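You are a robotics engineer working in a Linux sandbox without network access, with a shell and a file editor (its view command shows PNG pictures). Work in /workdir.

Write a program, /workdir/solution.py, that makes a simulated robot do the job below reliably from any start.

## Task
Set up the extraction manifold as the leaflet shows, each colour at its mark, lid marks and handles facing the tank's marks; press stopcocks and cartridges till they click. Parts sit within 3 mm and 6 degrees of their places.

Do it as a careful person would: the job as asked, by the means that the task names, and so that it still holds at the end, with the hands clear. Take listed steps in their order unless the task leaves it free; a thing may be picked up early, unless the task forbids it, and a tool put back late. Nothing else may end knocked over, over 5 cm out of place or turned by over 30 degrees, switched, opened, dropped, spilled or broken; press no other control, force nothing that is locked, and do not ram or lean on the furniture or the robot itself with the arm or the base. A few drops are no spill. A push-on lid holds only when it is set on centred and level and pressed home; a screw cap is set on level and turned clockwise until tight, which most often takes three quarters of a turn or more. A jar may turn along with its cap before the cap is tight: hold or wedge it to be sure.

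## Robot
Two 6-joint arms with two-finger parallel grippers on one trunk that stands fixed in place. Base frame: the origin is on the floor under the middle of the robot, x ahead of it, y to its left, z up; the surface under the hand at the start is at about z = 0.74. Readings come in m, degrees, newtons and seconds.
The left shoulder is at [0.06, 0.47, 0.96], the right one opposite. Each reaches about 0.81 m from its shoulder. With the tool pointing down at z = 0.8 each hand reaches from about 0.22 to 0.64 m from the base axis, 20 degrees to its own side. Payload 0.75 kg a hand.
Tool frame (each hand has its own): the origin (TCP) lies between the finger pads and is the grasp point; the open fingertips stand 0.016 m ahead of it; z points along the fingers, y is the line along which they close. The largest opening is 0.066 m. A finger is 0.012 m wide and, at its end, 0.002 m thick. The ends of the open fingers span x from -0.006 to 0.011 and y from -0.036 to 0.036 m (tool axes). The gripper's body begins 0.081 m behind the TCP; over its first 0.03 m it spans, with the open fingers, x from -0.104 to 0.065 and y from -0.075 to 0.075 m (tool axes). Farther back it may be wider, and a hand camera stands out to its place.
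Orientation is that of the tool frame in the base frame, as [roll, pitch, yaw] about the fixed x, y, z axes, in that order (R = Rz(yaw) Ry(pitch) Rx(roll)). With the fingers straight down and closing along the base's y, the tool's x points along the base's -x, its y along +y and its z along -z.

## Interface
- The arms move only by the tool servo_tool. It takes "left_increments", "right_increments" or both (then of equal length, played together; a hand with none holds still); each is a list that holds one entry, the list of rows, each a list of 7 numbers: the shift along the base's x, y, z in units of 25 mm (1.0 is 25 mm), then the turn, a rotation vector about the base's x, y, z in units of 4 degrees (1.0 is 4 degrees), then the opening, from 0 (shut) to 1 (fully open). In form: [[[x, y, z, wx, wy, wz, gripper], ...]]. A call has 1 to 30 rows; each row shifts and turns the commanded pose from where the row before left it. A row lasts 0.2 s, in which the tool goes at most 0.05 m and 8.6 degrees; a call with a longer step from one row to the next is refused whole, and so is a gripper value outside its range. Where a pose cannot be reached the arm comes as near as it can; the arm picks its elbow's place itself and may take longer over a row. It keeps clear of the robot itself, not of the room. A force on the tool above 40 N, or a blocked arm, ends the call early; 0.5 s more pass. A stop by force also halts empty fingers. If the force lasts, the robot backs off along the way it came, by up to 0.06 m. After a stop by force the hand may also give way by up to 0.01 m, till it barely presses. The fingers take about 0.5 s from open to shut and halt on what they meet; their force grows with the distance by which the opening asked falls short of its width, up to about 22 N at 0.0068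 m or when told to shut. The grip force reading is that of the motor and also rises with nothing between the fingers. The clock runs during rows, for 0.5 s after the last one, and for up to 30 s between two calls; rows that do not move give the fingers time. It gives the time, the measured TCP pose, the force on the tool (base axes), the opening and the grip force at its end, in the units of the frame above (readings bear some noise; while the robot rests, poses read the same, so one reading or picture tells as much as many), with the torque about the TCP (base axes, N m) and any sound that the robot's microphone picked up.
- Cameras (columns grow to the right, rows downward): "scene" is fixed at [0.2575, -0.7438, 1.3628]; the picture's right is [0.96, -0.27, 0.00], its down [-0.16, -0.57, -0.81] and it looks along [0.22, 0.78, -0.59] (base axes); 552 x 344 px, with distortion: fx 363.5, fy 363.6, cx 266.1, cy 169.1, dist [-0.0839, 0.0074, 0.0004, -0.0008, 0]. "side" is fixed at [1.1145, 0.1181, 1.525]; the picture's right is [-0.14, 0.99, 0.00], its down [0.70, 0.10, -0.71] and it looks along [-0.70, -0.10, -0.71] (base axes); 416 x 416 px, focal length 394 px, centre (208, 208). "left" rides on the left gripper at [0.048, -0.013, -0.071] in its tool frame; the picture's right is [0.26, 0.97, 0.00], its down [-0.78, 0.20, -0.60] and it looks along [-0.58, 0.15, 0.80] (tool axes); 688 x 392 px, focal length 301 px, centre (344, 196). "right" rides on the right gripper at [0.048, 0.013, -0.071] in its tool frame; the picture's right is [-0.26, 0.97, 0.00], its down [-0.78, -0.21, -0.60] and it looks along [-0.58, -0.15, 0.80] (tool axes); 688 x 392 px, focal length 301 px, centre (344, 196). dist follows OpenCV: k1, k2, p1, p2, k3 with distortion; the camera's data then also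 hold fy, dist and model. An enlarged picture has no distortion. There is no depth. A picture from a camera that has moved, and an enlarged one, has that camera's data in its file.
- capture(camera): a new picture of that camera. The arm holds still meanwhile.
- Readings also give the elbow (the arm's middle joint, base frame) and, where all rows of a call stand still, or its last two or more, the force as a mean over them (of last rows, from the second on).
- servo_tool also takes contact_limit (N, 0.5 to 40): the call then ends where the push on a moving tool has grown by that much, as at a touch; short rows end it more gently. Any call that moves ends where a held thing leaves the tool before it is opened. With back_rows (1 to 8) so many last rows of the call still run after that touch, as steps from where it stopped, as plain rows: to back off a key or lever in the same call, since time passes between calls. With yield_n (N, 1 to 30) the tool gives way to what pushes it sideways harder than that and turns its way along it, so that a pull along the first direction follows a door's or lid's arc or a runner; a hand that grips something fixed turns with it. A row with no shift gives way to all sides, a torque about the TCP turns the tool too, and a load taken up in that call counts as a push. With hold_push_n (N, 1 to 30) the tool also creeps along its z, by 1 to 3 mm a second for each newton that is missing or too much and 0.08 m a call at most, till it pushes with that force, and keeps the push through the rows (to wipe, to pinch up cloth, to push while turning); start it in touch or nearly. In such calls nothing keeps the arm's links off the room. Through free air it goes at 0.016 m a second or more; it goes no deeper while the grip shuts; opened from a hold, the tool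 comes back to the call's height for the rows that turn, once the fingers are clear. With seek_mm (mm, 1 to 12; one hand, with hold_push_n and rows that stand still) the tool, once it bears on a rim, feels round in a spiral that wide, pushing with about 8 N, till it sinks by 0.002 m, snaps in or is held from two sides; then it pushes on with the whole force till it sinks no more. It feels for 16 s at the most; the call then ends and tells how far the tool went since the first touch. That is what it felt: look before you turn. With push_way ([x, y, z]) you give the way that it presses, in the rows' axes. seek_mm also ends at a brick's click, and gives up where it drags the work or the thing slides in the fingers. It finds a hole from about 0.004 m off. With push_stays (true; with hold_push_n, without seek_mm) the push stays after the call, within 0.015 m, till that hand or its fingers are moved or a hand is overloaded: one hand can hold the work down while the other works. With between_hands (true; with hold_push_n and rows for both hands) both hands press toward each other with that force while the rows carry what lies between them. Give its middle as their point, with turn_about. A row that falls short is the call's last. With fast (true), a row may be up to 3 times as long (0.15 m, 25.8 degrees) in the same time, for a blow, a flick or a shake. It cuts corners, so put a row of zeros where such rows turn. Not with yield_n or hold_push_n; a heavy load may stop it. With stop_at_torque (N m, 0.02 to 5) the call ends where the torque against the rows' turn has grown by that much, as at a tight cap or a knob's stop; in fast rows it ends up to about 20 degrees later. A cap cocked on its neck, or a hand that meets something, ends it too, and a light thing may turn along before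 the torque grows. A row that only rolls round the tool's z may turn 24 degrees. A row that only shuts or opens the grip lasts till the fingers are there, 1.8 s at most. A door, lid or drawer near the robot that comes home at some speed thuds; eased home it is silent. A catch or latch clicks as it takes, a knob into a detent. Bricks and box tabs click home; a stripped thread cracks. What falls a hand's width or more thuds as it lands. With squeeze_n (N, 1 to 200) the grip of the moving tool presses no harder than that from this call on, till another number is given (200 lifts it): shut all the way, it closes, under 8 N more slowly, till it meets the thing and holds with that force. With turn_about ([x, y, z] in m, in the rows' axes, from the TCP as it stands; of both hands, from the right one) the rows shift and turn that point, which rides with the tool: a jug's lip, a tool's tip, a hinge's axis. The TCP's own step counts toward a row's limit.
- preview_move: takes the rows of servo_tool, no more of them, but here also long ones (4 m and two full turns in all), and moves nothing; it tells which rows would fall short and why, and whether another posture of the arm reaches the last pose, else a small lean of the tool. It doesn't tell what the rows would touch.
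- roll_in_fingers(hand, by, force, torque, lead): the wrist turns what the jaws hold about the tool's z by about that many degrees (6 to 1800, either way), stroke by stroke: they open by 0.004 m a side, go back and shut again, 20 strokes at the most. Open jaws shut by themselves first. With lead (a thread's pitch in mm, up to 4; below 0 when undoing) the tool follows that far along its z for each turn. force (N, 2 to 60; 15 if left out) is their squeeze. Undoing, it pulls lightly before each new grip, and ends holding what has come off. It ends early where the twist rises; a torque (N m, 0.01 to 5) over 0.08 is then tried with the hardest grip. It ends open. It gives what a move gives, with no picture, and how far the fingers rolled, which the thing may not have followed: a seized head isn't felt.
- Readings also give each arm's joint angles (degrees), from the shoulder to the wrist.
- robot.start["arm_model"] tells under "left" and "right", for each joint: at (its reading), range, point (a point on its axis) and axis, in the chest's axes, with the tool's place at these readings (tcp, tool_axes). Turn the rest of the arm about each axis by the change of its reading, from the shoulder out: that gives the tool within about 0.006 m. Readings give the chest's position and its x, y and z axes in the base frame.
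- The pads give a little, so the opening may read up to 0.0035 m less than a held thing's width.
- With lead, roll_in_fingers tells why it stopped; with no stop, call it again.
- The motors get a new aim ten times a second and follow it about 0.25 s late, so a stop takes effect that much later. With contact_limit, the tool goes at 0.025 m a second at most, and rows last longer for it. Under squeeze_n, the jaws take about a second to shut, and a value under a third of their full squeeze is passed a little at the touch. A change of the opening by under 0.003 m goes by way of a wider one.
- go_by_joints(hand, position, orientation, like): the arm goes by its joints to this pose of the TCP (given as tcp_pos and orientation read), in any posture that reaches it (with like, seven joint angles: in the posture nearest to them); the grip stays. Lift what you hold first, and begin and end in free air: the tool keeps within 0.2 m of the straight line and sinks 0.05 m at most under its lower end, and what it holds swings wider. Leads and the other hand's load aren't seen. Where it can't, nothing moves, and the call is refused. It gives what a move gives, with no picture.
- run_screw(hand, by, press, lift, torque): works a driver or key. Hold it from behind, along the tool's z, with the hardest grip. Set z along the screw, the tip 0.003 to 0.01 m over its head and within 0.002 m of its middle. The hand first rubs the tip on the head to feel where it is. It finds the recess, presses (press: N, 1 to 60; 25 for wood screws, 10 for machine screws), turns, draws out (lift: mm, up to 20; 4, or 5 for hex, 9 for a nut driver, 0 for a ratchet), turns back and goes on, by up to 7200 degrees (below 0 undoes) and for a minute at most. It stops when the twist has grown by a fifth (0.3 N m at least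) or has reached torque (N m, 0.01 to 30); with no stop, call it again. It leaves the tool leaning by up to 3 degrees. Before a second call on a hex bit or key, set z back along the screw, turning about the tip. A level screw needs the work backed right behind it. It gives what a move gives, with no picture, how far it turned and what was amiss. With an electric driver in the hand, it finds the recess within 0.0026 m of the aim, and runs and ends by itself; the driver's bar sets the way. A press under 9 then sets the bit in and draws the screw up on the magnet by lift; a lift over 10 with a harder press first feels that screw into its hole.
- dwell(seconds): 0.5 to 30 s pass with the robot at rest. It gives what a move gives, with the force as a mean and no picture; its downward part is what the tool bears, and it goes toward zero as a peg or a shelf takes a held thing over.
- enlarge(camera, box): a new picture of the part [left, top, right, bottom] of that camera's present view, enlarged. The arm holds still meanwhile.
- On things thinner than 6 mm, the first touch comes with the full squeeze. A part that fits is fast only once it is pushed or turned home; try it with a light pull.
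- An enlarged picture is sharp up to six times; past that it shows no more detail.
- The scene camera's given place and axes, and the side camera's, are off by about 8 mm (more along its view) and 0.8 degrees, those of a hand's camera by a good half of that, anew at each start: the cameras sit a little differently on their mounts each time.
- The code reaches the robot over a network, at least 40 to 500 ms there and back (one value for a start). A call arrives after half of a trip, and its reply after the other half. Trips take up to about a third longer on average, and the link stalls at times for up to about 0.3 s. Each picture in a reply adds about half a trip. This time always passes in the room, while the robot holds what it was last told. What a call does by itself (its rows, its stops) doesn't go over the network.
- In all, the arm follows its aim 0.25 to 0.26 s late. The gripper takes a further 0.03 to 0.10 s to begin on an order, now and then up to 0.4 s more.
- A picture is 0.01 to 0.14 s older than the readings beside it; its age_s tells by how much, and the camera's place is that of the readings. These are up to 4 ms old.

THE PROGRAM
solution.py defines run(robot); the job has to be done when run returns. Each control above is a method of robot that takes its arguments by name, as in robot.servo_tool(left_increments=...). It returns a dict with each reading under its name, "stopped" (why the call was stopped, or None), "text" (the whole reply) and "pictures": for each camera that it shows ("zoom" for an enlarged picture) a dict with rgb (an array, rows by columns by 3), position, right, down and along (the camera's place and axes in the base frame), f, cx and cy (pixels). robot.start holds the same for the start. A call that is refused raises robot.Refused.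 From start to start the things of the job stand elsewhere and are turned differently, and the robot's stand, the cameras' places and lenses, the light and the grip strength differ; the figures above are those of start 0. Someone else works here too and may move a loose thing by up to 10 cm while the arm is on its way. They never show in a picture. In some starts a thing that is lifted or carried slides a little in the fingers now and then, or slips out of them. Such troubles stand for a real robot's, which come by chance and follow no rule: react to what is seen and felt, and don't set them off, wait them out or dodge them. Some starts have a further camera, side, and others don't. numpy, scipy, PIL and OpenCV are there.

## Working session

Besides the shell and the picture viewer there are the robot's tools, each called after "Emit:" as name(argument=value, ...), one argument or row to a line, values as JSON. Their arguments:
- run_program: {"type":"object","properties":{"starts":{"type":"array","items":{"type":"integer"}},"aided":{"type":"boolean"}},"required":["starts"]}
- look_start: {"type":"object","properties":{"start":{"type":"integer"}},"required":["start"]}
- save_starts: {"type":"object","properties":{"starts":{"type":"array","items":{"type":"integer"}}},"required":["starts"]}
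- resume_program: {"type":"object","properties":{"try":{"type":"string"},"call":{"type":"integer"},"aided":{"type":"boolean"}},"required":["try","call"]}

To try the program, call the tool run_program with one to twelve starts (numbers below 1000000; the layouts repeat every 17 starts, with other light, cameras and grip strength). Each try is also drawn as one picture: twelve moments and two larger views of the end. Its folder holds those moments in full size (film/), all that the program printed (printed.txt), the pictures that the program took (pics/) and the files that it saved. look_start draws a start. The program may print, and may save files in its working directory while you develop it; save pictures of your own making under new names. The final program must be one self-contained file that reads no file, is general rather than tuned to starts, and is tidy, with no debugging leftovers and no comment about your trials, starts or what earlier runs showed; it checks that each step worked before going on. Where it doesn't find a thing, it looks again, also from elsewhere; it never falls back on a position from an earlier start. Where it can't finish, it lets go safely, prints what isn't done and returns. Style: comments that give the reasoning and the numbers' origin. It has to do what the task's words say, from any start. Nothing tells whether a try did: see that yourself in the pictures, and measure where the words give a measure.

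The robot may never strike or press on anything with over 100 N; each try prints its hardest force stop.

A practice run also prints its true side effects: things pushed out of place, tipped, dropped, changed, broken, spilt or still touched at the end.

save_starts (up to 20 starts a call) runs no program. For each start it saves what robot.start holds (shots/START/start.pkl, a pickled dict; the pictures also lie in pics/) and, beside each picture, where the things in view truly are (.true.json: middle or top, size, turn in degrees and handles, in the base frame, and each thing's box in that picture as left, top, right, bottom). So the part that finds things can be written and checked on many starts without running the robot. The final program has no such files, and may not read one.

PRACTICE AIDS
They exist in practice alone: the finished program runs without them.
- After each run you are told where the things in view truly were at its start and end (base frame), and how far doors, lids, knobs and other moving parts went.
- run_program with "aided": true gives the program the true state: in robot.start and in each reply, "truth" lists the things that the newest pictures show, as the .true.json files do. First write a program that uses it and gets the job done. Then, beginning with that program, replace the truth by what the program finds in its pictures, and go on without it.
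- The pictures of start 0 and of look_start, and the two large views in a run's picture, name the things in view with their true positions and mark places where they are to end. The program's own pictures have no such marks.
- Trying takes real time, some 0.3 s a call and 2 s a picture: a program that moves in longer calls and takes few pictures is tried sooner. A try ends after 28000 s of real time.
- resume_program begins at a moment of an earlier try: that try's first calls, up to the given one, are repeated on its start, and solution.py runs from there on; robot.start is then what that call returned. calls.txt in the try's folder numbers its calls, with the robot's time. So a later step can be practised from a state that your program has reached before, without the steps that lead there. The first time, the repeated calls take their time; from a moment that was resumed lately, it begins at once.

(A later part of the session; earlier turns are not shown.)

```bash
cd /workdir; cat src/f_arm.py src/g_cell.py
```

```text
# ------------------------------------------------------------------------------------------
# Driving an arm.
# ------------------------------------------------------------------------------------------

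class Trouble(Exception):
    """A step did not go as meant; the caller looks again and tries anew."""


WIDE_OPEN = 66 * MM
# How far each joint comes to rest short of its aim, from friction: half the lost motion on reversing.
FRICTION_LAG = np.array([0.3, 0.72, 0.45, 0.18, 0.18, 0.25]) * DEG
# Joint steps below these move the fingertips by under 0.4 mm and are not worth breaking the friction.
LEAST_STEP = np.array([0.04, 0.04, 0.06, 0.12, 0.1, 0.15]) * DEG
STIFFNESS = np.array([100, 190, 520, 24, 96, 17])  # N m per radian, measured by pressing on the bench
FASTEST_JOINT = 9 * DEG  # per row, so that the soft joints keep near the planned path


def camera_in(picture):
    pose = shift(*picture["position"])
    pose[:3, :3] = Rotation.from_matrix(np.c_[picture["right"], picture["down"], picture["along"]]).as_matrix()
    return pose


class Arm:
    """One arm with its gripper and camera. Poses given to it and by it are true ones, of the hand's frame."""

    def __init__(self, robot, side):
        self.robot, self.side = robot, side
        self.mirror = 1 if side == "right" else -1
        self.wide = robot.start["pictures"].get(side) or robot.capture(camera=side)["pictures"][side]
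        self.mount = inverse(self.tcp_in(robot.start)) @ camera_in(self.wide)
        self.linkage = Linkage(shift(0.06, -0.47 * self.mirror, 0.96), inverse(FINGERTIPS) @ self.mount)
        self.mountings = [np.c_[np.zeros((3, 3)), 0.2 * np.eye(3), np.zeros(3)]]  # equations, see picture()
        self.gains = np.ones(3)  # that take the colour cast out of its pictures
        self.load = self.in_hand = None
        self.clicks = 0  # heard during its calls: parts that snapped in, less those that popped out
        self.read(robot.start)
        self.opening = self.gap
        # servo_tool only takes steps. This is where they are thought to have left the motors' aim;
        # every move corrects it.
        self.aim = self.aim_for(self.joints)

    def tcp_in(self, reply):
        pose = shift(*reply[self.side + "_tcp_pos"])
        pose[:3, :3] = Rotation.from_euler("xyz", reply[self.side + "_orientation"], degrees=True).as_matrix()
        return pose

    def tcp(self, joints):
        return self.linkage.shoulder @ links(joints)[3]

    def aim_for(self, joints):
        return self.tcp(joints - sag(joints))

    def tcp_rates(self, joints):
        return twists(*joint_axes(joints), links(joints)[3][:3, 3])

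    def joints_near(self, joints, tcp):
        """The joints that give a TCP pose close to theirs; damped, as a straight wrist leaves two rolls open."""
        weights = np.repeat([1, 0.1], 3)
        for _ in range(2):
            rates = self.tcp_rates(joints) * weights[:, None]
            miss = step_between(self.tcp(joints), tcp) * weights
            joints = joints + np.linalg.solve(rates.T @ rates + 2e-4 * np.eye(6), rates.T @ miss)
        return joints

    def read(self, reply):
        joints = np.array(reply[self.side + "_joint angles"])[[0, 1, 3, 4, 5, 6]] * DEG
        joints[[0, 3, 5]] *= self.mirror
        self.take_joints(self.joints_near(joints, self.tcp_in(reply)))  # the pose is read more finely
        self.gap = reply[self.side + "_gripper_width"]

    def listen(self, reply):
        for line in reply["text"].splitlines():
            if line.startswith("heard"):
                self.clicks += line.count("snap") - line.count("pop")
        return reply

    def take_joints(self, joints):
        self.joints = joints
        if self.load:
            self.load.pose = self.hand @ self.in_hand

    @property
    def hand(self):
        return self.linkage.hand(self.joints)

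    @contextlib.contextmanager
    def supposing(self, joints):
        """Think for a while of the arm, with its load, as standing at these joint angles."""
        real = self.joints
        self.take_joints(joints)
        try:
            yield
        finally:
            self.take_joints(real)

    def joints_for(self, hand):
        joints = self.linkage.posture(hand)
        if not ((joints > JOINT_RANGE[0]) & (joints < JOINT_RANGE[1])).all():
            raise Trouble(f"the {self.side} arm does not reach")
        return joints

    def send(self, aims, **options):
        """Take the motors' aim through these TCP poses, a row each where the rows' limits allow."""
        rows = []
        for aim in aims:
            step = step_between(self.aim, aim) / np.repeat([25 * MM, 4 * DEG], 3)
            count = int(max(np.linalg.norm(step[:3]), np.linalg.norm(step[3:])) / 1.95) + 1
            rows += [(step / count).tolist() + [float(np.clip(self.opening / WIDE_OPEN, 0, 1))]] * count
            self.aim = aim
        for batch in np.array_split(rows, (len(rows) + 29) // 30):
            reply = self.robot.servo_tool(**{self.side + "_increments": [batch.tolist()]}, **options)
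            self.read(self.listen(reply))
            if reply["stopped"]:
                self.aim = self.aim_for(self.joints)
                raise Trouble(f"the {self.side} arm was stopped: {reply['stopped']}")

    def follow(self, path, free=True):
        """Go through the joint angles, a row each. Moving joints are aimed ahead by their friction lag.

        A last row takes that lead off again, or the joints would creep on. In free air, what they
        then miss tells how far off the aim was thought to be.
        """
        path = np.vstack([self.joints, path])
        moving = np.ptp(path, axis=0) > LEAST_STEP
        leads = FRICTION_LAG * np.sign(np.diff(path, axis=0)) * moving
        self.send(self.aim_for(np.vstack([path[1:] + leads, [path[-1] + leads[-1]] * 2, path[-1]])))
        if free:
            miss = self.joints_near(path[-1], self.tcp(self.joints)) - path[-1]
            stirred = moving | (np.abs(self.joints - path[0]) > 2 * LEAST_STEP)
            # Each landing also scatters by about 0.8 mm, so a short move is only half believed.
            share = 0.85 if max(np.ptp(path, axis=0).max() / 20, np.abs(miss[:3]).max()) > 0.4 * DEG else 0.45
            self.aim = nudged(self.aim, share * self.tcp_rates(path[-1]) @ (miss * stirred))

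    def joint_line(self, start, end, pace=1.0):
        """Rows straight through joint space: at full pace 30 mm or 6 degrees of the tool each, eased at the ends."""
        poses = self.tcp(np.linspace(start, end, 7))
        distance, angle = np.sum([apart(a, b) for a, b in zip(poses, poses[1:])], 0)
        count = int(max(distance / 0.03, angle / (6 * DEG), np.abs(end - start).max() / FASTEST_JOINT) / pace) + 2
        speeds = np.r_[0.5, np.ones(count - 2), 0.5]
        return start + (end - start) * (np.cumsum(speeds) / speeds.sum())[:, None]

    def straight_path(self, hand, stride):
        start = self.hand
        step = step_between(start, hand)
        count = int(max(np.linalg.norm(step[:3]) / stride, np.linalg.norm(step[3:]) / (3 * DEG))) + 1
        path = [self.joints]
        for k in range(1, count + 1):
            joints = self.joints_for(nudged(start, step * k / count))
            path += list(np.linspace(path[-1], joints, int(np.abs(joints - path[-1]).max() / FASTEST_JOINT) + 2)[1:])
        return np.array(path[1:])

    def glide(self, hand, stride=12 * MM, free=True):
        self.follow(self.straight_path(hand, stride), free)

    def settle(self, hand, tolerance=1 * MM, points=np.zeros((1, 3)), loose=None, tries=5):
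        """Land again and again till the points (in the hand's frame) are in place; along loose they matter less."""
        for count in range(tries):
            miss = carry(self.hand, points) - carry(hand, points)
            if loose is not None:
                miss -= 0.6 * np.outer(miss @ loose, loose)
            if np.linalg.norm(miss, axis=1).max() < tolerance:
                return
            self.glide(hand, 8 * MM)
            if count and apart(self.hand, hand)[0] > 5 * MM:
                raise Trouble(f"the {self.side} hand is blocked")

    def ease_onto(self, point, target):
        """Bring a point of the hand down to the target, and within half a millimetre of it across.

        Rows that turn the tool scatter; rows that only shift it do not. And friction leaves each
        joint the same lag if it always comes the same way: from above, the waist swung in from one side.
        """
        side = FRICTION_LAG[0] * self.tcp_rates(self.joints)[:3, 0]
        loop = (np.outer([0.5, 1, 1, 1, 1, 1, 1, 0.75, 0.5, 0.3, 0.15, 0, 0], 22 * MM * UP)
                + np.outer([0, 0, 1.9, 1.9, -1, -1, 0, 0, 0, 0, 0, 0, 0], side))
        self.send(shift(*loop.T) @ self.aim)
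        for count in range(9):
            x, y, z = target - carry(self.hand, point)
            if np.hypot(x, y) > (0.45 + 0.05 * count) * MM and count < 7:
                self.send(shift(*loop.T) @ shift(x, y, max(z, 0)) @ self.aim)
            elif z < -1.5 * MM:
                self.lower(-z)
            else:
                break
        above = self.joints_for(shift(z=22 * MM) @ self.hand)
        self.aim = self.aim_for(self.joints + np.clip(self.joints - above, -FRICTION_LAG, FRICTION_LAG))

    def lower(self, depth):
        self.send(shift(z=-np.r_[np.arange(3 * MM, depth, 3 * MM), depth, depth]) @ self.aim)

    def bear_down(self, force, point, touching):
        """Press down at a point and stay so. From the joint angles at the touch, each joint is aimed
        ahead by as much as it gives under that force, so that little of it goes sideways."""
        self.follow([touching - force * self.linkage.rates(touching, point)[2, :6] / STIFFNESS], free=False)

    def grip(self, opening):
        self.opening = opening
        self.send([self.aim] * 3)

    def picture(self, box=None):
        """A picture from the hand's camera, whole or of a box in it; it also tells where the arm has crept."""
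        if box is None:
            reply = self.robot.capture(camera=self.side)
        else:
            reply = self.robot.enlarge(camera=self.side, box=[float(v) for v in box])
        picture = self.listen(reply)["pictures"][self.side if box is None else "zoom"]
        # The camera's given place is the TCP's reading plus one offset in the tool's axes and another,
        # of up to 2 mm, in the base's. Both are fitted to all pictures so far.
        camera, tcp = camera_in(picture), camera_in(picture) @ inverse(self.mount)
        self.mountings.append(np.c_[tcp[:3, :3], np.eye(3), (camera - self.tcp(self.joints))[:3, 3]])
        equations = np.vstack(self.mountings)
        offsets = np.linalg.lstsq(equations[:, :6], equations[:, 6], rcond=None)[0]
        tcp[:3, 3] = camera[:3, 3] - equations[-3:, :6] @ offsets
        self.take_joints(self.joints_near(self.joints, tcp))
        return picture


# ------------------------------------------------------------------------------------------
# The work cell: what is where, looking at it, and moving through it without touching anything.
# ------------------------------------------------------------------------------------------

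ROOMY = 20 * MM  # more room than this is not told apart
FOUND = 0.5      # the merit from which a fit is believed


class Thing:
    def __init__(self, name, shape, plate=None, flat=False):
        self.name, self.shape = name, shape
        self.plate = plate  # the level oblong by which a large thing is first spotted
        self.flat = flat    # known to stand flat on the bench
        self.pose = None
        self.lost = True    # not seen yet, or no longer seen at that pose
        self.plugged = False  # stands with its tip in its socket, clicked or not
        self.seated = False

    @property
    def middle(self):
        return carry(self.pose, self.shape.middle)

    @property
    def corners(self):
        return carry(self.pose, self.shape.corners)

    @property
    def prior(self):
        """How well its pose, when no hand holds it, is known before a new look."""
        return belief(15, 2, 0.2, 6) if self.flat or (self.seated and self.plate) else belief(10, 3, 6, 8)

    def resting(self):
        """Its pose if it stood level, and how sure that is: others may stand on a board or half on it."""
        level = shift(*self.pose[:2, 3], BENCH + (0 if self.flat else 4 * MM)) @ turn(2, heading(self.pose[:3, 0]))
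        return level, belief(1e3, 0.3, 0.1, 1e3) if self.flat else belief(1e3, 6, 10, 1e3)


class Cell:
    def __init__(self, robot):
        self.arms = self.left, self.right = Arm(robot, "left"), Arm(robot, "right")
        self.tank = Tank()
        self.rack, self.lid = Rack(self.tank), Lid(self.tank)
        self.boards = [Thing(name, shape, shape.solids[0], flat=True) for name, shape in
                       (("tube board", tube_board_shape()), ("cartridge board", cartridge_board_shape()))]
        self.leaflet = Thing("leaflet", leaflet_shape(), LEAFLET_FOOT, flat=True)
        self.tubes = [Tube(colour, self.rack) for colour in COLOURS]
        self.stopcocks = [Stopcock(colour, self.lid) for colour in COLOURS]
        self.cartridges = [Cartridge(stopcock) for stopcock in self.stopcocks]
        self.large = [self.tank, self.lid, self.rack] + self.boards + [self.leaflet]
        self.small = self.tubes + self.stopcocks + self.cartridges
        self.random = np.random.default_rng(0)

    def other(self, arm):
        return self.left if arm is self.right else self.right

    def holder(self, thing):
        return next((arm for arm in self.arms if arm.load is thing), None)

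    def known(self, but=()):
        return [thing for thing in self.large + self.small if thing.pose is not None and thing not in but]

    def manifold(self):
        return [self.tank] + [part for part in self.known() if part.seated or part.plugged]

    def place(self, thing, pose, alone=False):
        """Note a new pose of the thing; what is assembled with it goes along."""
        if thing.pose is not None and thing in self.manifold() and not alone:
            change = pose @ inverse(thing.pose)
            for other in self.manifold():
                other.pose, other.lost = change @ other.pose, False
        thing.pose, thing.lost = pose, False
        arm = self.holder(thing)
        if arm:
            arm.in_hand = inverse(arm.hand) @ pose

    @contextlib.contextmanager
    def supposing(self, thing, pose):
        """Think for a while of the thing as lying at this pose."""
        holder, poses = self.holder(thing), {other: other.pose for other in self.known()}
        if holder:
            holder.load = None
        self.place(thing, pose)
        try:
            yield
        finally:
            for other in poses:
                other.pose = poses[other]
            if holder:
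                holder.load = thing

    def lose(self, thing):
        for other in self.manifold() if thing in self.manifold() else [thing]:
            other.lost = True

    @property
    def missing_clicks(self):
        return sum(part.seated for part in self.stopcocks + self.cartridges) - self.left.clicks - self.right.clicks

    # ---- keeping clear ----

    def obstacles(self, but=(), arm=None):
        """(shape, pose) of all known things but some, and of an arm."""
        found = [(thing.shape, thing.pose) for thing in self.known(but)] + [(TRUNK, np.eye(4))]
        if arm:
            found += [(Hand.at(arm.gap).body, arm.hand), (FOREARM_SHAPE, arm.linkage.base @ links(arm.joints)[1])]
        return found

    @staticmethod
    def room(points, radii, obstacles, bench=True, most=ROOMY):
        """For each set of balls (sets by points by 3), the least distance to the obstacles and the bench."""
        flat = points.reshape(-1, 3)
        far = most + np.max(radii)
        distances = np.minimum(flat[:, 2] - BENCH if bench else far, np.full(len(flat), far))
        x, y, z = np.ascontiguousarray(flat.T)
        low, high = np.array([x.min(), y.min(), z.min()]), np.array([x.max(), y.max(), z.max()])
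        for shape, pose in obstacles:
            middle, half = carry(pose, shape.middle), np.abs(pose[:3, :3]) @ shape.half + far
            if (middle - half < high).all() and (middle + half > low).all():
                near = np.flatnonzero(np.abs(z - middle[2]) < half[2])
                near = near[(np.abs(x[near] - middle[0]) < half[0]) & (np.abs(y[near] - middle[1]) < half[1])]
                distances[near] = np.minimum(distances[near], shape.distances(carry(inverse(pose), flat[near]), far))
        return np.minimum((distances.reshape(points.shape[:-1]) - radii).min(-1), most)

    def room_along(self, arm, path):
        """The room that the arm and its load have at each of these joint angles."""
        obstacles = self.obstacles([arm.load], self.other(arm))
        hand, hands = Hand.at(max(arm.gap, arm.opening)), arm.linkage.hand(path)
        points, radii = hand.points[::2], hand.radii[::2]
        if arm.load:
            skin = carry(arm.in_hand, arm.load.shape.skin)
            points, radii = np.r_[points, skin], np.r_[radii, np.zeros(len(skin))]
        forearm = carry(arm.linkage.base @ links(path)[1], np.outer(np.linspace(0, FOREARM, 12), UP))
        return np.minimum(self.room(carry(hands, points), radii, obstacles), self.room(forearm, 40 * MM, obstacles))

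    def go(self, arm, goal):
        """Move to the joint angles: directly, by a raised way, or by a detour."""
        start = arm.joints
        ends = self.room_along(arm, np.array([start, goal]))

        def passable(corners):
            path = np.vstack([arm.joint_line(a, b, 0.5) for a, b in zip(corners, corners[1:])])
            rows = np.arange(len(path))
            # Where an end is tight, the room may grow gradually from there.
            needed = np.minimum(np.minimum(ends[0] + 2 * MM * rows, ends[1] + 2 * MM * rows[::-1]), ROOMY) - 4 * MM
            return all((self.room_along(arm, path[k::3]) > needed[k::3]).all() for k in range(min(3, len(path))))

        def ways():
            yield []
            raised = np.array([0, -1, 0, 0, 0.6, 0]) * DEG
            for a, b in sorted(itertools.product((0, 7, 15, 28), repeat=2), key=sum)[1:]:
                yield [start + a * raised] * (a > 0) + [goal + b * raised] * (b > 0)
            for k in range(80):
                spread = np.array([8, 10, 15, 15, 15, 15]) * DEG * (1 + k / 40)
                yield [end + 18 * raised + self.random.normal(0, spread) for end in (start, goal)]

        for vias in ways():
            corners = [start] + [np.clip(via, *JOINT_RANGE * 0.96) for via in vias] + [goal]
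            if passable(corners):
                arm.follow(np.vstack([arm.joint_line(a, b) for a, b in zip(corners, corners[1:])]))
                return
        raise Trouble(f"no free way for the {arm.side} arm")

    def park(self, arm):
        """Out to the arm's own side, high, fingers down, unless it is about there."""
        if arm.hand[1, 3] * arm.mirror > -0.3 or arm.hand[2, 3] < 1.04:
            self.go(arm, np.array([20 * arm.mirror, -25, 105, 0, 90, -20 * arm.mirror]) * DEG)

    # ---- looking ----

    def view(self, arm, points=None, margin=0.0):
        """A picture enlarged to the points with a margin (m) round them, or else the whole picture."""
        box = None
        if points is not None:
            whole = View(arm.wide, arm.linkage.camera(arm.joints))
            pixels, depth = whole.project(points)
            border = (margin * whole.focal / depth)[:, None]
            low, high = np.clip([(pixels - border).min(0), (pixels + border).max(0)], 0, whole.size)
            size = whole.size * np.clip(((high - low) / whole.size).max(), 1 / 6, 1)  # sharp up to six times
            if size[0] < 0.9 * whole.size[0]:
                corner = np.clip((low + high - size) / 2, 0, whole.size - size - 0.01)
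                box = np.r_[corner, corner + size]
        return self.view_of(arm, arm.picture(box))

    def view_of(self, arm, picture):
        view = View(picture, arm.linkage.camera(arm.joints), arm.gains)
        other = self.other(arm)
        view.arm, view.joints = arm, arm.joints
        view.hands = view.screens = [(Hand.at(arm.gap).screen, arm.hand), (Hand.at(other.gap).body, other.hand)]
        return view

    def screen(self, view, thing=None):
        """Let all else that may stand before the thing hide it in the view."""
        view.screens = view.hands + [(t.shape, t.pose) for t in self.known([thing]) if not t.lost]
        return view

    def fit(self, view, thing, reach, prior=None):
        """Fit the thing in the view, within reach of where it is thought to be."""
        self.screen(view, thing)
        prior = thing.prior if prior is None else prior
        if not reach:
            return refine(view, thing.shape, thing.pose, prior, 0.8 * MM)
        guess = slide(view, thing.shape, thing.pose, reach, max(1 * MM, reach / 20), level=False)[0]
        guesses = [guess] + [thing.pose] * bool(apart(guess, thing.pose)[0] > 2 * MM)
        fit = max((refine(view, thing.shape, guess, prior, 3 * MM, thing.pose) for guess in guesses),
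                  key=lambda f: f.merit)
        return refine(view, thing.shape, fit.pose, prior, 1.5 * MM, thing.pose)
```

```bash
cd /workdir; cat src/h_find.py src/j_parts.py
```

```text
# ------------------------------------------------------------------------------------------
# Finding things anywhere on the bench.
# ------------------------------------------------------------------------------------------

# From where the right hand looks round, and the left one mirrored: the fingertips' place, then
# the heading, lean and roll of the tool. They are high enough to clear all that stands on the
# bench, show it from all sides, and turn the wrist many ways, which the calibration needs.
STATIONS = [((0.22, -0.33, 1.17), 10, -8, 0), ((0.45, -0.47, 1.12), 90, -8, 0), ((0.50, -0.33, 1.06), 140, -5, 0),
            ((0.47, -0.17, 1.07), 90, 12, 0), ((0.25, -0.10, 1.12), 10, 0, 0), ((0.40, -0.25, 1.05), 15, 30, 0),
            ((0.42, -0.02, 1.06), 50, 50, 130), ((0.47, -0.22, 1.06), -85, -10, 0)]
WORKPLACE = np.array([[0.18, -0.62], [0.80, 0.62]])  # the part of the bench within the arms' reach
MAT_COLOUR = np.array([0.78, 1, 0.90])               # of the bench's mat, where white comes out white
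SPOTTED = 0.6                                        # the merit from which a fit is believed without a lead


def in_workplace(points):
    return ((points[..., :2] > WORKPLACE[0]) & (points[..., :2] < WORKPLACE[1])).all(-1)


def white_balance(pictures):
    """Gains that give the mat, which fills much of the pictures, its true colour."""
    rgb = np.concatenate([picture["rgb"][::4, ::4].reshape(-1, 3) for picture in pictures]).astype(float)
    rgb = rgb[(rgb[:, 1] > 70) & (rgb[:, 1] < 240)]
    tints, mat = rgb / rgb[:, 1:2], MAT_COLOUR
    for width in (0.14, 0.1, 0.06):
        alike = tints[np.abs(tints - mat).max(1) < width]
        mat = np.median(alike, 0) if len(alike) > 500 else mat
    return MAT_COLOUR / mat


def plate_guesses(view, plate, ground, count=4):
    """Level poses of a thing at which the four sides of its plate lie best on edges, each with its score."""
    mesh, size = 6 * MM, 224  # of a map of the bench at the plate's height
    middle, sides = plate.corners.mean(0), np.ptp(plate.corners, axis=0)[:2] / mesh
    line = (np.arange(size) - size // 2) * mesh
    centre = np.r_[WORKPLACE.mean(0), ground]
    points = centre + np.stack(np.broadcast_arrays(line, line[:, None], plate.corners[:, 2].max()), -1)
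    pixels, _ = view.project(points)
    unhidden = np.kron(view.cast(points[::2, ::2].reshape(-1, 3))[0].reshape(size // 2, -1) > 0.7, np.ones((2, 2)))
    shown = cv2.erode(np.float32(view.within(pixels) * unhidden), None, iterations=3)
    rgb = pick_pixels(view.blurred(1.5), pixels)
    slopes = 2 * np.dstack(np.gradient(rgb @ EDGE_MIX[plate.paint])[::-1])
    slopes *= (shown / np.maximum(cv2.blur(rgb.mean(2), (3, 3)), 110) / FULL_EDGE[plate.paint])[..., None]
    guesses = []
    for angle in range(0, 180, 4):
        frame, score = shift(*centre) @ turn(2, angle * DEG), np.zeros((size, size), np.float32)
        warp = cv2.getRotationMatrix2D((size // 2, size // 2), angle, 1)
        for k, (across, along) in enumerate((sides, sides[::-1])):
            rise = cv2.warpAffine(cv2.transform(slopes, frame[None, :2, k]), warp, (size, size), flags=cv2.INTER_NEAREST)
            edges = sum(np.roll(cv2.dilate(np.clip(sign * rise, 0, 1), None), round(sign * across / 2), 1 - k)
                        for sign in (1, -1))
            score += cv2.boxFilter(edges, -1, (int(along), 3) if k else (3, int(along)), normalize=False)
        _, best, _, (column, row) = cv2.minMaxLoc(score)
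        guesses.append((best / 6 / sides.sum(), frame @ shift(line[column], line[row])))
    kept = []
    for score, pose in sorted(guesses, key=lambda guess: -guess[0]):
        if len(kept) < count and not any(np.less(apart(pose, other), (0.02, 14 * DEG)).all() for _, other in kept):
            kept.append((score, pose))
    return [(score, pose @ turn(2, half) @ shift(*-middle[:2])) for score, pose in kept for half in (0, np.pi)]


def mark_guesses(view, shape, ground):
    """Level poses at which two of the shape's coloured marks lie on patches of their colours, with scores."""
    marks = {solid.paint: solid.corners.mean(0) for solid in shape.solids if solid.paint in COLOURS}
    spots = {colour: view.at_height(view.patches(view.colours()[..., colour] > 0.5, 8)[0], ground + mark[2])
             for colour, mark in marks.items()}
    guesses = []
    for a, b in itertools.combinations(marks, 2):
        for p, q in itertools.product(spots[a], spots[b]):
            if abs(np.linalg.norm(q - p) / (marks[b] - marks[a])[0] - 1) < 0.15:
                pose = shift(*(p + q) / 2) @ turn(2, heading(q - p)) @ shift(*-(marks[a] + marks[b]) / 2)
                met = sum((np.linalg.norm(spots[c] - carry(pose, marks[c]), axis=1) < 8 * MM).any() for c in marks)
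                if not any(np.abs(pose - other).max() < 0.03 for _, other in guesses):
                    guesses.append((met / 3, pose))
    return guesses


class Finder:
    def __init__(self, cell):
        self.cell = cell

    @staticmethod
    def stations(arm):
        m = arm.mirror
        return [posture(inverse(arm.linkage.shoulder) @ shift(x, m * y, z) @ turn(2, m * way * DEG)
                        @ turn(1, (180 - lean) * DEG) @ turn(2, m * roll * DEG) @ inverse(FINGERTIPS))
                for (x, y, z), way, lean, roll in STATIONS]

    def find_fingers(self, arm):
        """See where the fingertips are in the hand's camera, which sits a little differently each time."""
        arm.grip(30 * MM)
        fingers, prior = Shape(finger_solids(arm.gap, 1)), belief(5, 8, 0.3, 0.3)
        view = self.cell.view(arm, carry(arm.hand, fingers.corners[fingers.corners[:, 2] == 0]), 9 * MM)
        view.pose, view.screens = arm.linkage.lens, []
        pose = slide(view, fingers, np.eye(4), 12 * MM, 0.5 * MM, level=False)[0]
        fit = refine(view, fingers, refine(view, fingers, pose, prior, 2 * MM).pose, prior, 1 * MM, np.eye(4))
        if fit.merit > FOUND:
            arm.linkage.lens = inverse(fit.pose) @ view.pose
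        arm.opening = WIDE_OPEN
        return fit.merit > FOUND

    def look_round(self, arm):
        """Visit all stations; gives the joint angles and the picture at each."""
        shots, fingers_found = [], False
        for joints in self.stations(arm):
            with contextlib.suppress(Trouble):
                self.cell.go(arm, joints)
                picture = arm.picture()
                shots.append((arm, arm.joints, picture))
                fingers_found = fingers_found or self.find_fingers(arm)
        self.cell.park(arm)
        arm.gains = white_balance([picture for _, _, picture in shots])
        return shots

    def survey(self):
        """Find the large things, calibrate the arms on them, and then find the small ones."""
        cell = self.cell
        for arm in cell.arms:
            with contextlib.suppress(Trouble):
                arm.glide(shift(z=max(1.06 - arm.hand[2, 3], 0.01)) @ arm.hand, 25 * MM)
            cell.park(arm)
        self.calibrate_on([shot for arm in cell.arms for shot in self.look_round(arm)])
        self.search(cell.large + cell.small)

    def calibrate_on(self, shots):
        cell = self.cell
        landmarks = [thing for thing in cell.large if thing is not cell.leaflet]
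        # At first the cameras point some degrees off, and the pictures disagree by up to 50 mm.
        for slack, prior in ((50, belief(15, 15, 3, 3)), (15, belief(8, 6, 2, 2)), (3, belief(4, 4, 1, 1))):
            views = []
            for arm, joints, picture in shots:
                with arm.supposing(joints):
                    views.append(cell.view_of(arm, picture))
            for thing in landmarks:
                if thing.lost:
                    self.spot_large(views, thing, belief(15, 15, 4, 6))
            sightings = []
            for thing, view in itertools.product(cell.known(), views):
                fit = cell.fit(view, thing, slack * MM, prior)
                if fit.merit > FOUND and fit.count > 50:
                    sightings.append(Sighting(view.arm.linkage, view.joints, view.pose, thing, fit))
            calibrate([arm.linkage for arm in cell.arms], sightings)
            for thing in landmarks:
                thing.lost = not any(sighting.thing is thing for sighting in sightings)
        self.spot_large(views, cell.leaflet, cell.leaflet.prior)

    def spot_large(self, views, thing, prior):
        views = [self.cell.screen(view, thing) for view in views]
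        ground = thing.pose[2, 3] if thing.seated else BENCH + 4 * MM
        guesses = [(score, pose, view) for view in views
                   for score, pose in plate_guesses(view, thing.plate, ground) + mark_guesses(view, thing.shape, ground)]
        # Of the leaflet a picture seldom shows more than one corner, but that clearly.
        best, merit, evidence = (Fit(None), SPOTTED, 9) if thing is self.cell.leaflet else (Fit(None), FOUND, 18)
        for rank, (_, pose, view) in enumerate(sorted(guesses, key=lambda guess: -guess[0])[:32]):
            if best.count and rank >= 8:
                break
            pose = refine(view, thing.shape, pose, belief(15, 10, 6, 6), 10 * MM).pose
            level = shift(*pose[:2, 3], BENCH) @ turn(2, heading(pose[:3, 0]))
            fit = refine(view, thing.shape, pose, prior, 4 * MM, level if thing.flat else pose)
            if fit.merit > merit and fit.evidence > max(best.evidence, evidence):
                best = fit
        if best.count:
            self.cell.place(thing, best.pose)

    def specks(self, view):
        """The small bright or coloured patches in the view that no known thing explains: paint and place."""
        whiteness = view.blurred(0.8).min(2)
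        ground = cv2.morphologyEx(whiteness, cv2.MORPH_OPEN, np.ones((25, 25), np.uint8))
        masks = {colour: view.colours()[..., colour] > 0.5 for colour in COLOURS}
        masks[WHITE] = whiteness > 1.15 * ground + 15
        found = [(min(area, 300) * (1 if paint == WHITE else 5), paint, point) for paint, mask in masks.items()
                 for _, area, point in self.unexplained(view, mask, paint, 80 if paint == WHITE else 15)]
        return [speck[1:] for speck in sorted(found, key=lambda speck: -speck[0])]

    def unexplained(self, view, mask, paint, least):
        """Pixel, area (mm2) and the point behind it, for each patch of the mask where that paint isn't expected."""
        self.cell.screen(view)
        eye, leaflet = view.pose[:3, 3], self.cell.leaflet
        margin = 4 * MM * np.array(list(itertools.product((0, -1, 1), repeat=2))) @ view.pose[:3, :2].T
        for pixel, count in zip(*view.patches(mask)):
            point = view.at_height(pixel, BENCH)
            area = count * (view.project(point)[1] / view.focal / MM) ** 2
            if least < area < 3000 and in_workplace(point):
                hits, paints = view.cast(point + margin)
                point = eye + (point - eye) * min(hits[0], 1)
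                # The labels' letters, the gauge's brass and the leaflet's drawings have these colours too.
                motley = (WHITE in paints and area < 50) or PLAIN in paints[hits < 1] or (
                    not leaflet.lost and Cell.room(point[None], 0, [(leaflet.shape, leaflet.pose)], False) < 1 * MM)
                if hits[0] > 0.4 and paint not in paints and not motley:
                    yield pixel, area, point

    def spot_small(self, view):
        """Try the loose parts, in all the ways they may lie, on each patch of their colour."""
        cell = self.cell
        loose = [part for part in cell.small if not part.seated and not cell.holder(part)]
        for colour in {part.colour for part in loose if part.lost}:
            for pixel, _, behind in self.unexplained(view, view.colours()[..., colour] > 0.5, colour, 4):
                grounds = [BENCH + 4 * MM] + [behind[2]] * bool(behind[2] > BENCH + 40 * MM)
                fits = [(self.try_rests(cell.screen(view, part), part, pixel, ground), part) for part in loose
                        for ground in grounds if part.colour == colour and view.within(pixel, 40)]
                fits = [(fit, part) for fit, part in fits if fit.merit > SPOTTED]
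                if fits:
                    # A tube shows only its band, and that is like a cartridge's; in a cup it is a tube.
                    fit, part = max(fits, key=lambda pair: (self.in_cup(pair[1], pair[0].pose), pair[0].evidence))
                    if part.lost:
                        cell.place(part, self.grounded(view, part, fit.pose))
                cell.screen(view)

    def in_cup(self, part, pose):
        board = self.cell.boards[0]
        return part in self.cell.tubes and not board.lost and pose[2, 2] > 0.95 and any(
            np.linalg.norm(carry(board.pose @ cup.frame, np.zeros(3))[:2] - pose[:2, 3]) < 15 * MM
            for cup in board.shape.solids if isinstance(cup, Round))

    @staticmethod
    def try_rests(view, part, pixel, ground):
        tries = []
        for rest in part.rests:
            tint = carry(rest, part.tint)
            pose = shift(*view.at_height(pixel, ground + tint[2]) - tint) @ rest
            tries.append(slide(view, part.shape, pose, 9 * MM, 1.3 * MM))
        fits = [refine(view, part.shape, pose, belief(10, 5, 12, 15), 4 * MM)
                for pose, _ in sorted(tries, key=lambda pair: -pair[1])[:8]]
        best = max(fits, key=lambda fit: fit.evidence)
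        return refine(view, part.shape, best.pose, belief(10, 5, 12, 15), 2 * MM)

    def grounded(self, view, part, pose):
        """One picture tells depth poorly: move the part along the line of sight onto what is under it."""
        corners, eye = carry(pose, part.shape.corners), view.pose[:3, 3]
        lowest = corners[corners[:, 2].argmin()]
        ground = BENCH
        for thing in self.cell.known(self.cell.small + [self.cell.leaflet]):
            top = carry(thing.pose, thing.plate.corners)[:, 2].max()
            if (np.abs(carry(inverse(thing.pose), lowest))[:2] < thing.plate.corners.max(0)[:2]).all():
                ground = max(ground, top if top < lowest[2] + 15 * MM else 0)
        if abs(ground - lowest[2]) > 15 * MM:
            return pose
        return shift(*(eye - lowest) * (ground - lowest[2]) / (eye[2] - lowest[2])) @ pose

    def scan(self, arm):
        """From where the arm stands, see whether the large things are still in place, and look for lost things."""
        cell = self.cell
        view = cell.view(arm)
        for thing in cell.large:
            covered = (thing is cell.rack and thing.seated) or (thing is cell.tank and cell.lid.seated)
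            if covered or cell.holder(thing):
                continue
            if not thing.lost and thing is not cell.leaflet:
                fit = cell.fit(view, thing, 8 * MM)
                if fit.count > 70 and fit.merit < 0.25:
                    cell.lose(thing)
            if thing.lost:
                self.spot_large([view], thing, thing.prior)
        enlarged = []
        for paint, point in self.specks(view) if any(part.lost for part in cell.small) else ():
            sought = any(part.lost and paint in part.shape.paints for part in cell.small)
            near = enlarged + [part.middle for part in cell.small if not part.lost and paint in part.shape.paints]
            if sought and len(enlarged) < 8 and all(np.linalg.norm(point - other) > 20 * MM for other in near):
                enlarged.append(point)
                self.spot_small(cell.view(arm, point[None], 60 * MM))

    def search(self, things):
        """Look from where they stand and then from all stations, with the free hands, till the things are found."""
        cell = self.cell
        free = [arm for arm in cell.arms if not arm.load]
        for station, arm in itertools.product([None] + list(range(len(STATIONS))), free):
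            if not any(thing.lost for thing in things):
                break
            if station is not None:
                cell.park(cell.other(arm))
                arm.opening = WIDE_OPEN
                cell.go(arm, self.stations(arm)[station])
            self.scan(arm)


# ------------------------------------------------------------------------------------------
# The parts: where each belongs, how it may lie about, and how it may be held.
# ------------------------------------------------------------------------------------------

class Part(Thing):
    """A thing to be set into its base. Heights are counted up from its seat there, in mm as given."""
    light = False   # may go from hand to hand
    round = False   # any turn about its axis will do
    stopcock = None  # of a part that is pressed till it clicks: itself, or the one that it goes into
    spare = 5 * MM  # how far the open fingers stand off it
    lift = 40 * MM  # raises it clear of where it was
    spins = (0,)    # the turns (degrees) in which it sits right
    rests = [np.eye(4)]  # the poses in which it may lie on the bench
    drops = (0,)    # heights from which it may be let slide down, where the fingers cannot follow

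    def __init__(self, name, shape, grasps, base=None, seat=(0, 0), catches=(0,), hover=45, **more):
        """catches: the heights at which some edge of it must pass a rim; hover: where it is clear of all."""
        super().__init__(name, shape, **more)
        self.base, self.catches, self.hover = base, np.array(catches) * MM, hover * MM
        spins = np.arange(AROUND) * 360 / AROUND if self.round else self.spins
        drop, spin = [v.ravel() for v in np.meshgrid(self.drops, spins, indexing="ij")]
        self.seat = shift(seat[0] * MM, 0, seat[1] * MM)
        self.seats = shift(z=drop * MM) @ self.seat @ turn(2, spin * DEG)
        self.seat_costs = (drop / 14) ** 2
        self.foot = shape.corners[shape.corners[:, 2] < 1 * MM]
        if base:  # the stretch of the base's plate that is to be in view when the part goes in
            self.surroundings = base.plate.corners.clip(*(self.seat[:3, 3] + [[-1], [1]] * np.r_[shape.half[0] + 0.02, 1, 1]))
        self.grasps = self.by_pads(grasps)

    def by_pads(self, grasps):
        """The grasps, with those ruled out in which more of the hand than its pads would touch the part."""
        room = np.zeros(len(grasps.costs))
        for width in np.unique(grasps.widths):
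            some = grasps.widths == width
            points = carry(grasps.poses[some], Hand.at(width + 3 * MM).points[::2])
            room[some] = Cell.room(points, 0, [(self.shape, np.eye(4))], bench=False, most=1 * MM)
        return grasps.plus(np.where(room < 0.5 * MM, np.inf, 0))

    def opening(self, width):
        return min(width + 2 * self.spare, WIDE_OPEN)

    def seating(self, grasps):
        """What it costs to seat it with these grasps, apart from reach and room."""
        return strain(angle_between(grasps[..., :3, 2], -UP) / DEG, 0, 110)


class Tank(Part):
    """It is only ever slid aside."""
    lift = 0.0

    def __init__(self):
        grasps = [round_grasps(x, TANK_RIM - 12, 60, range(0, 80, 10), abs(x) / 200, around=(0, 180))
                  for x in range(-90, 100, 45)]
        shape = tank_shape()
        super().__init__("tank", shape, Grasps.joined(grasps), plate=shape.solids[0], flat=True)


class Rack(Part):
    spare, lift, spins, drops = 2.5 * MM, 100 * MM, (0, 180), (0, 6, 12, 18, 25)

    def __init__(self, tank):
        # By one post, closing along the rack: held across, it would swing down between the pads.
        grasps = [round_grasps(x, POST_TOP - 8, 12, range(0, 70, 10), abs(skew) / 60, around=(90 + skew, 270 + skew))
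                  for x in span(2 * POST_X) for skew in range(-20, 30, 10)]
        shape, rim = rack_shape(), TANK_RIM - TANK_FLOOR
        super().__init__("rack", shape, Grasps.joined(grasps), tank, (0, TANK_FLOOR), (rim, rim - 15, rim - 47),
                         rim + 25, plate=shape.solids[2])


class Lid(Part):
    lift = 70 * MM

    def __init__(self, tank):
        # Best across its middle: held by a port, it droops by some degrees.
        shape, grasps = lid_shape(), [round_grasps(0, LID_TOP - 3, 60, range(0, 70, 10), around=(0, 180))]
        grasps += [round_grasps(x, PORT_TOP - 3.5, 11.5, range(0, 70, 10), 1.2, deep=1) for x in (-20, 20)]
        super().__init__("lid", shape, Grasps.joined(grasps), tank, (0, TANK_RIM - LID_UNDERSIDE), (19,),
                         plate=shape.solids[0])


class SmallPart(Part):
    light = True
    lying = ()  # the tilts and rolls (degrees) in which it comes to rest, and in how many headings to try each
    waists = ()  # where it may be held: height and width (mm), the least and most lean (degrees), and a cost

    def __init__(self, kind, colour, shape, base, height, catches, hover=45):
        grasps, self.far_grasps = self.grasps_every(360 // AROUND, 4), self.grasps_every(5, 1.5).plus(0.4)
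        super().__init__(f"{COLOURS[colour]} {kind}", shape, grasps, base, (SEATS[colour], height), catches, hover)
        self.colour = colour
        self.tint = [solid for solid in shape.solids if solid.paint == colour][-1].corners.mean(0)
        rests = [turn(2, 2 * np.pi * k / count) @ turn(0, tilt * DEG) @ turn(2, roll * DEG)
                 for tilt, roll, count in self.lying for k in range(count)]
        self.rests = [shift(z=-carry(rest, shape.corners)[:, 2].min()) @ rest for rest in rests]

    def grasps_every(self, degrees, deep):
        """At the edge of an arm's reach the fingers come slantwise, which takes finer steps and a shallower grip."""
        return Grasps.joined([round_grasps(0, height, width, range(least, most + 1, degrees), cost, deep,
                                           range(0, 360, degrees)) for height, width, least, most, cost in self.waists])


class Tube(SmallPart):
    round, spare, lift, drops = True, 3.5 * MM, 90 * MM, (0, 6, 12, 18, 25, 32)
    lying = (0, 0, 1), (90, 0, 18)
    waists = (75, 16, 0, 90, 0), (75, 16, 7, 60, 0), (50, 16, 45, 120, 0)

    def __init__(self, colour, rack):
        super().__init__("tube", colour, tube_shape(colour), rack, RACK_FLOOR,
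                         (RACK_DECK - RACK_FLOOR, 18 - RACK_FLOOR), hover=115)


class Stopcock(SmallPart):
    lying = (124, 0, 18), (41, 0, 18), (90, 90, 18), (90, -90, 18), (90, 180, 12), (180, 0, 12), (0, 0, 12)
    waists = (26, 12, 0, 120, 0), (11, 13, 60, 180, 0)

    def __init__(self, colour, lid):
        super().__init__("stopcock", colour, stopcock_shape(colour), lid, PORT_TOP - PLUG, (PLUG,))
        self.stopcock = self


class Cartridge(SmallPart):
    round = True
    lying = (88, 0, 48), (0, 0, 1), (180, 0, 1)
    waists = (22, 16, 45, 135, 0), (52, 16, 45, 135, 0.5)

    def __init__(self, stopcock):
        super().__init__("cartridge", stopcock.colour, cartridge_shape(stopcock.colour), stopcock.base,
                         PORT_TOP + STOPCOCK_TOP - 2 * PLUG, (PLUG,))
        self.stopcock = stopcock
```

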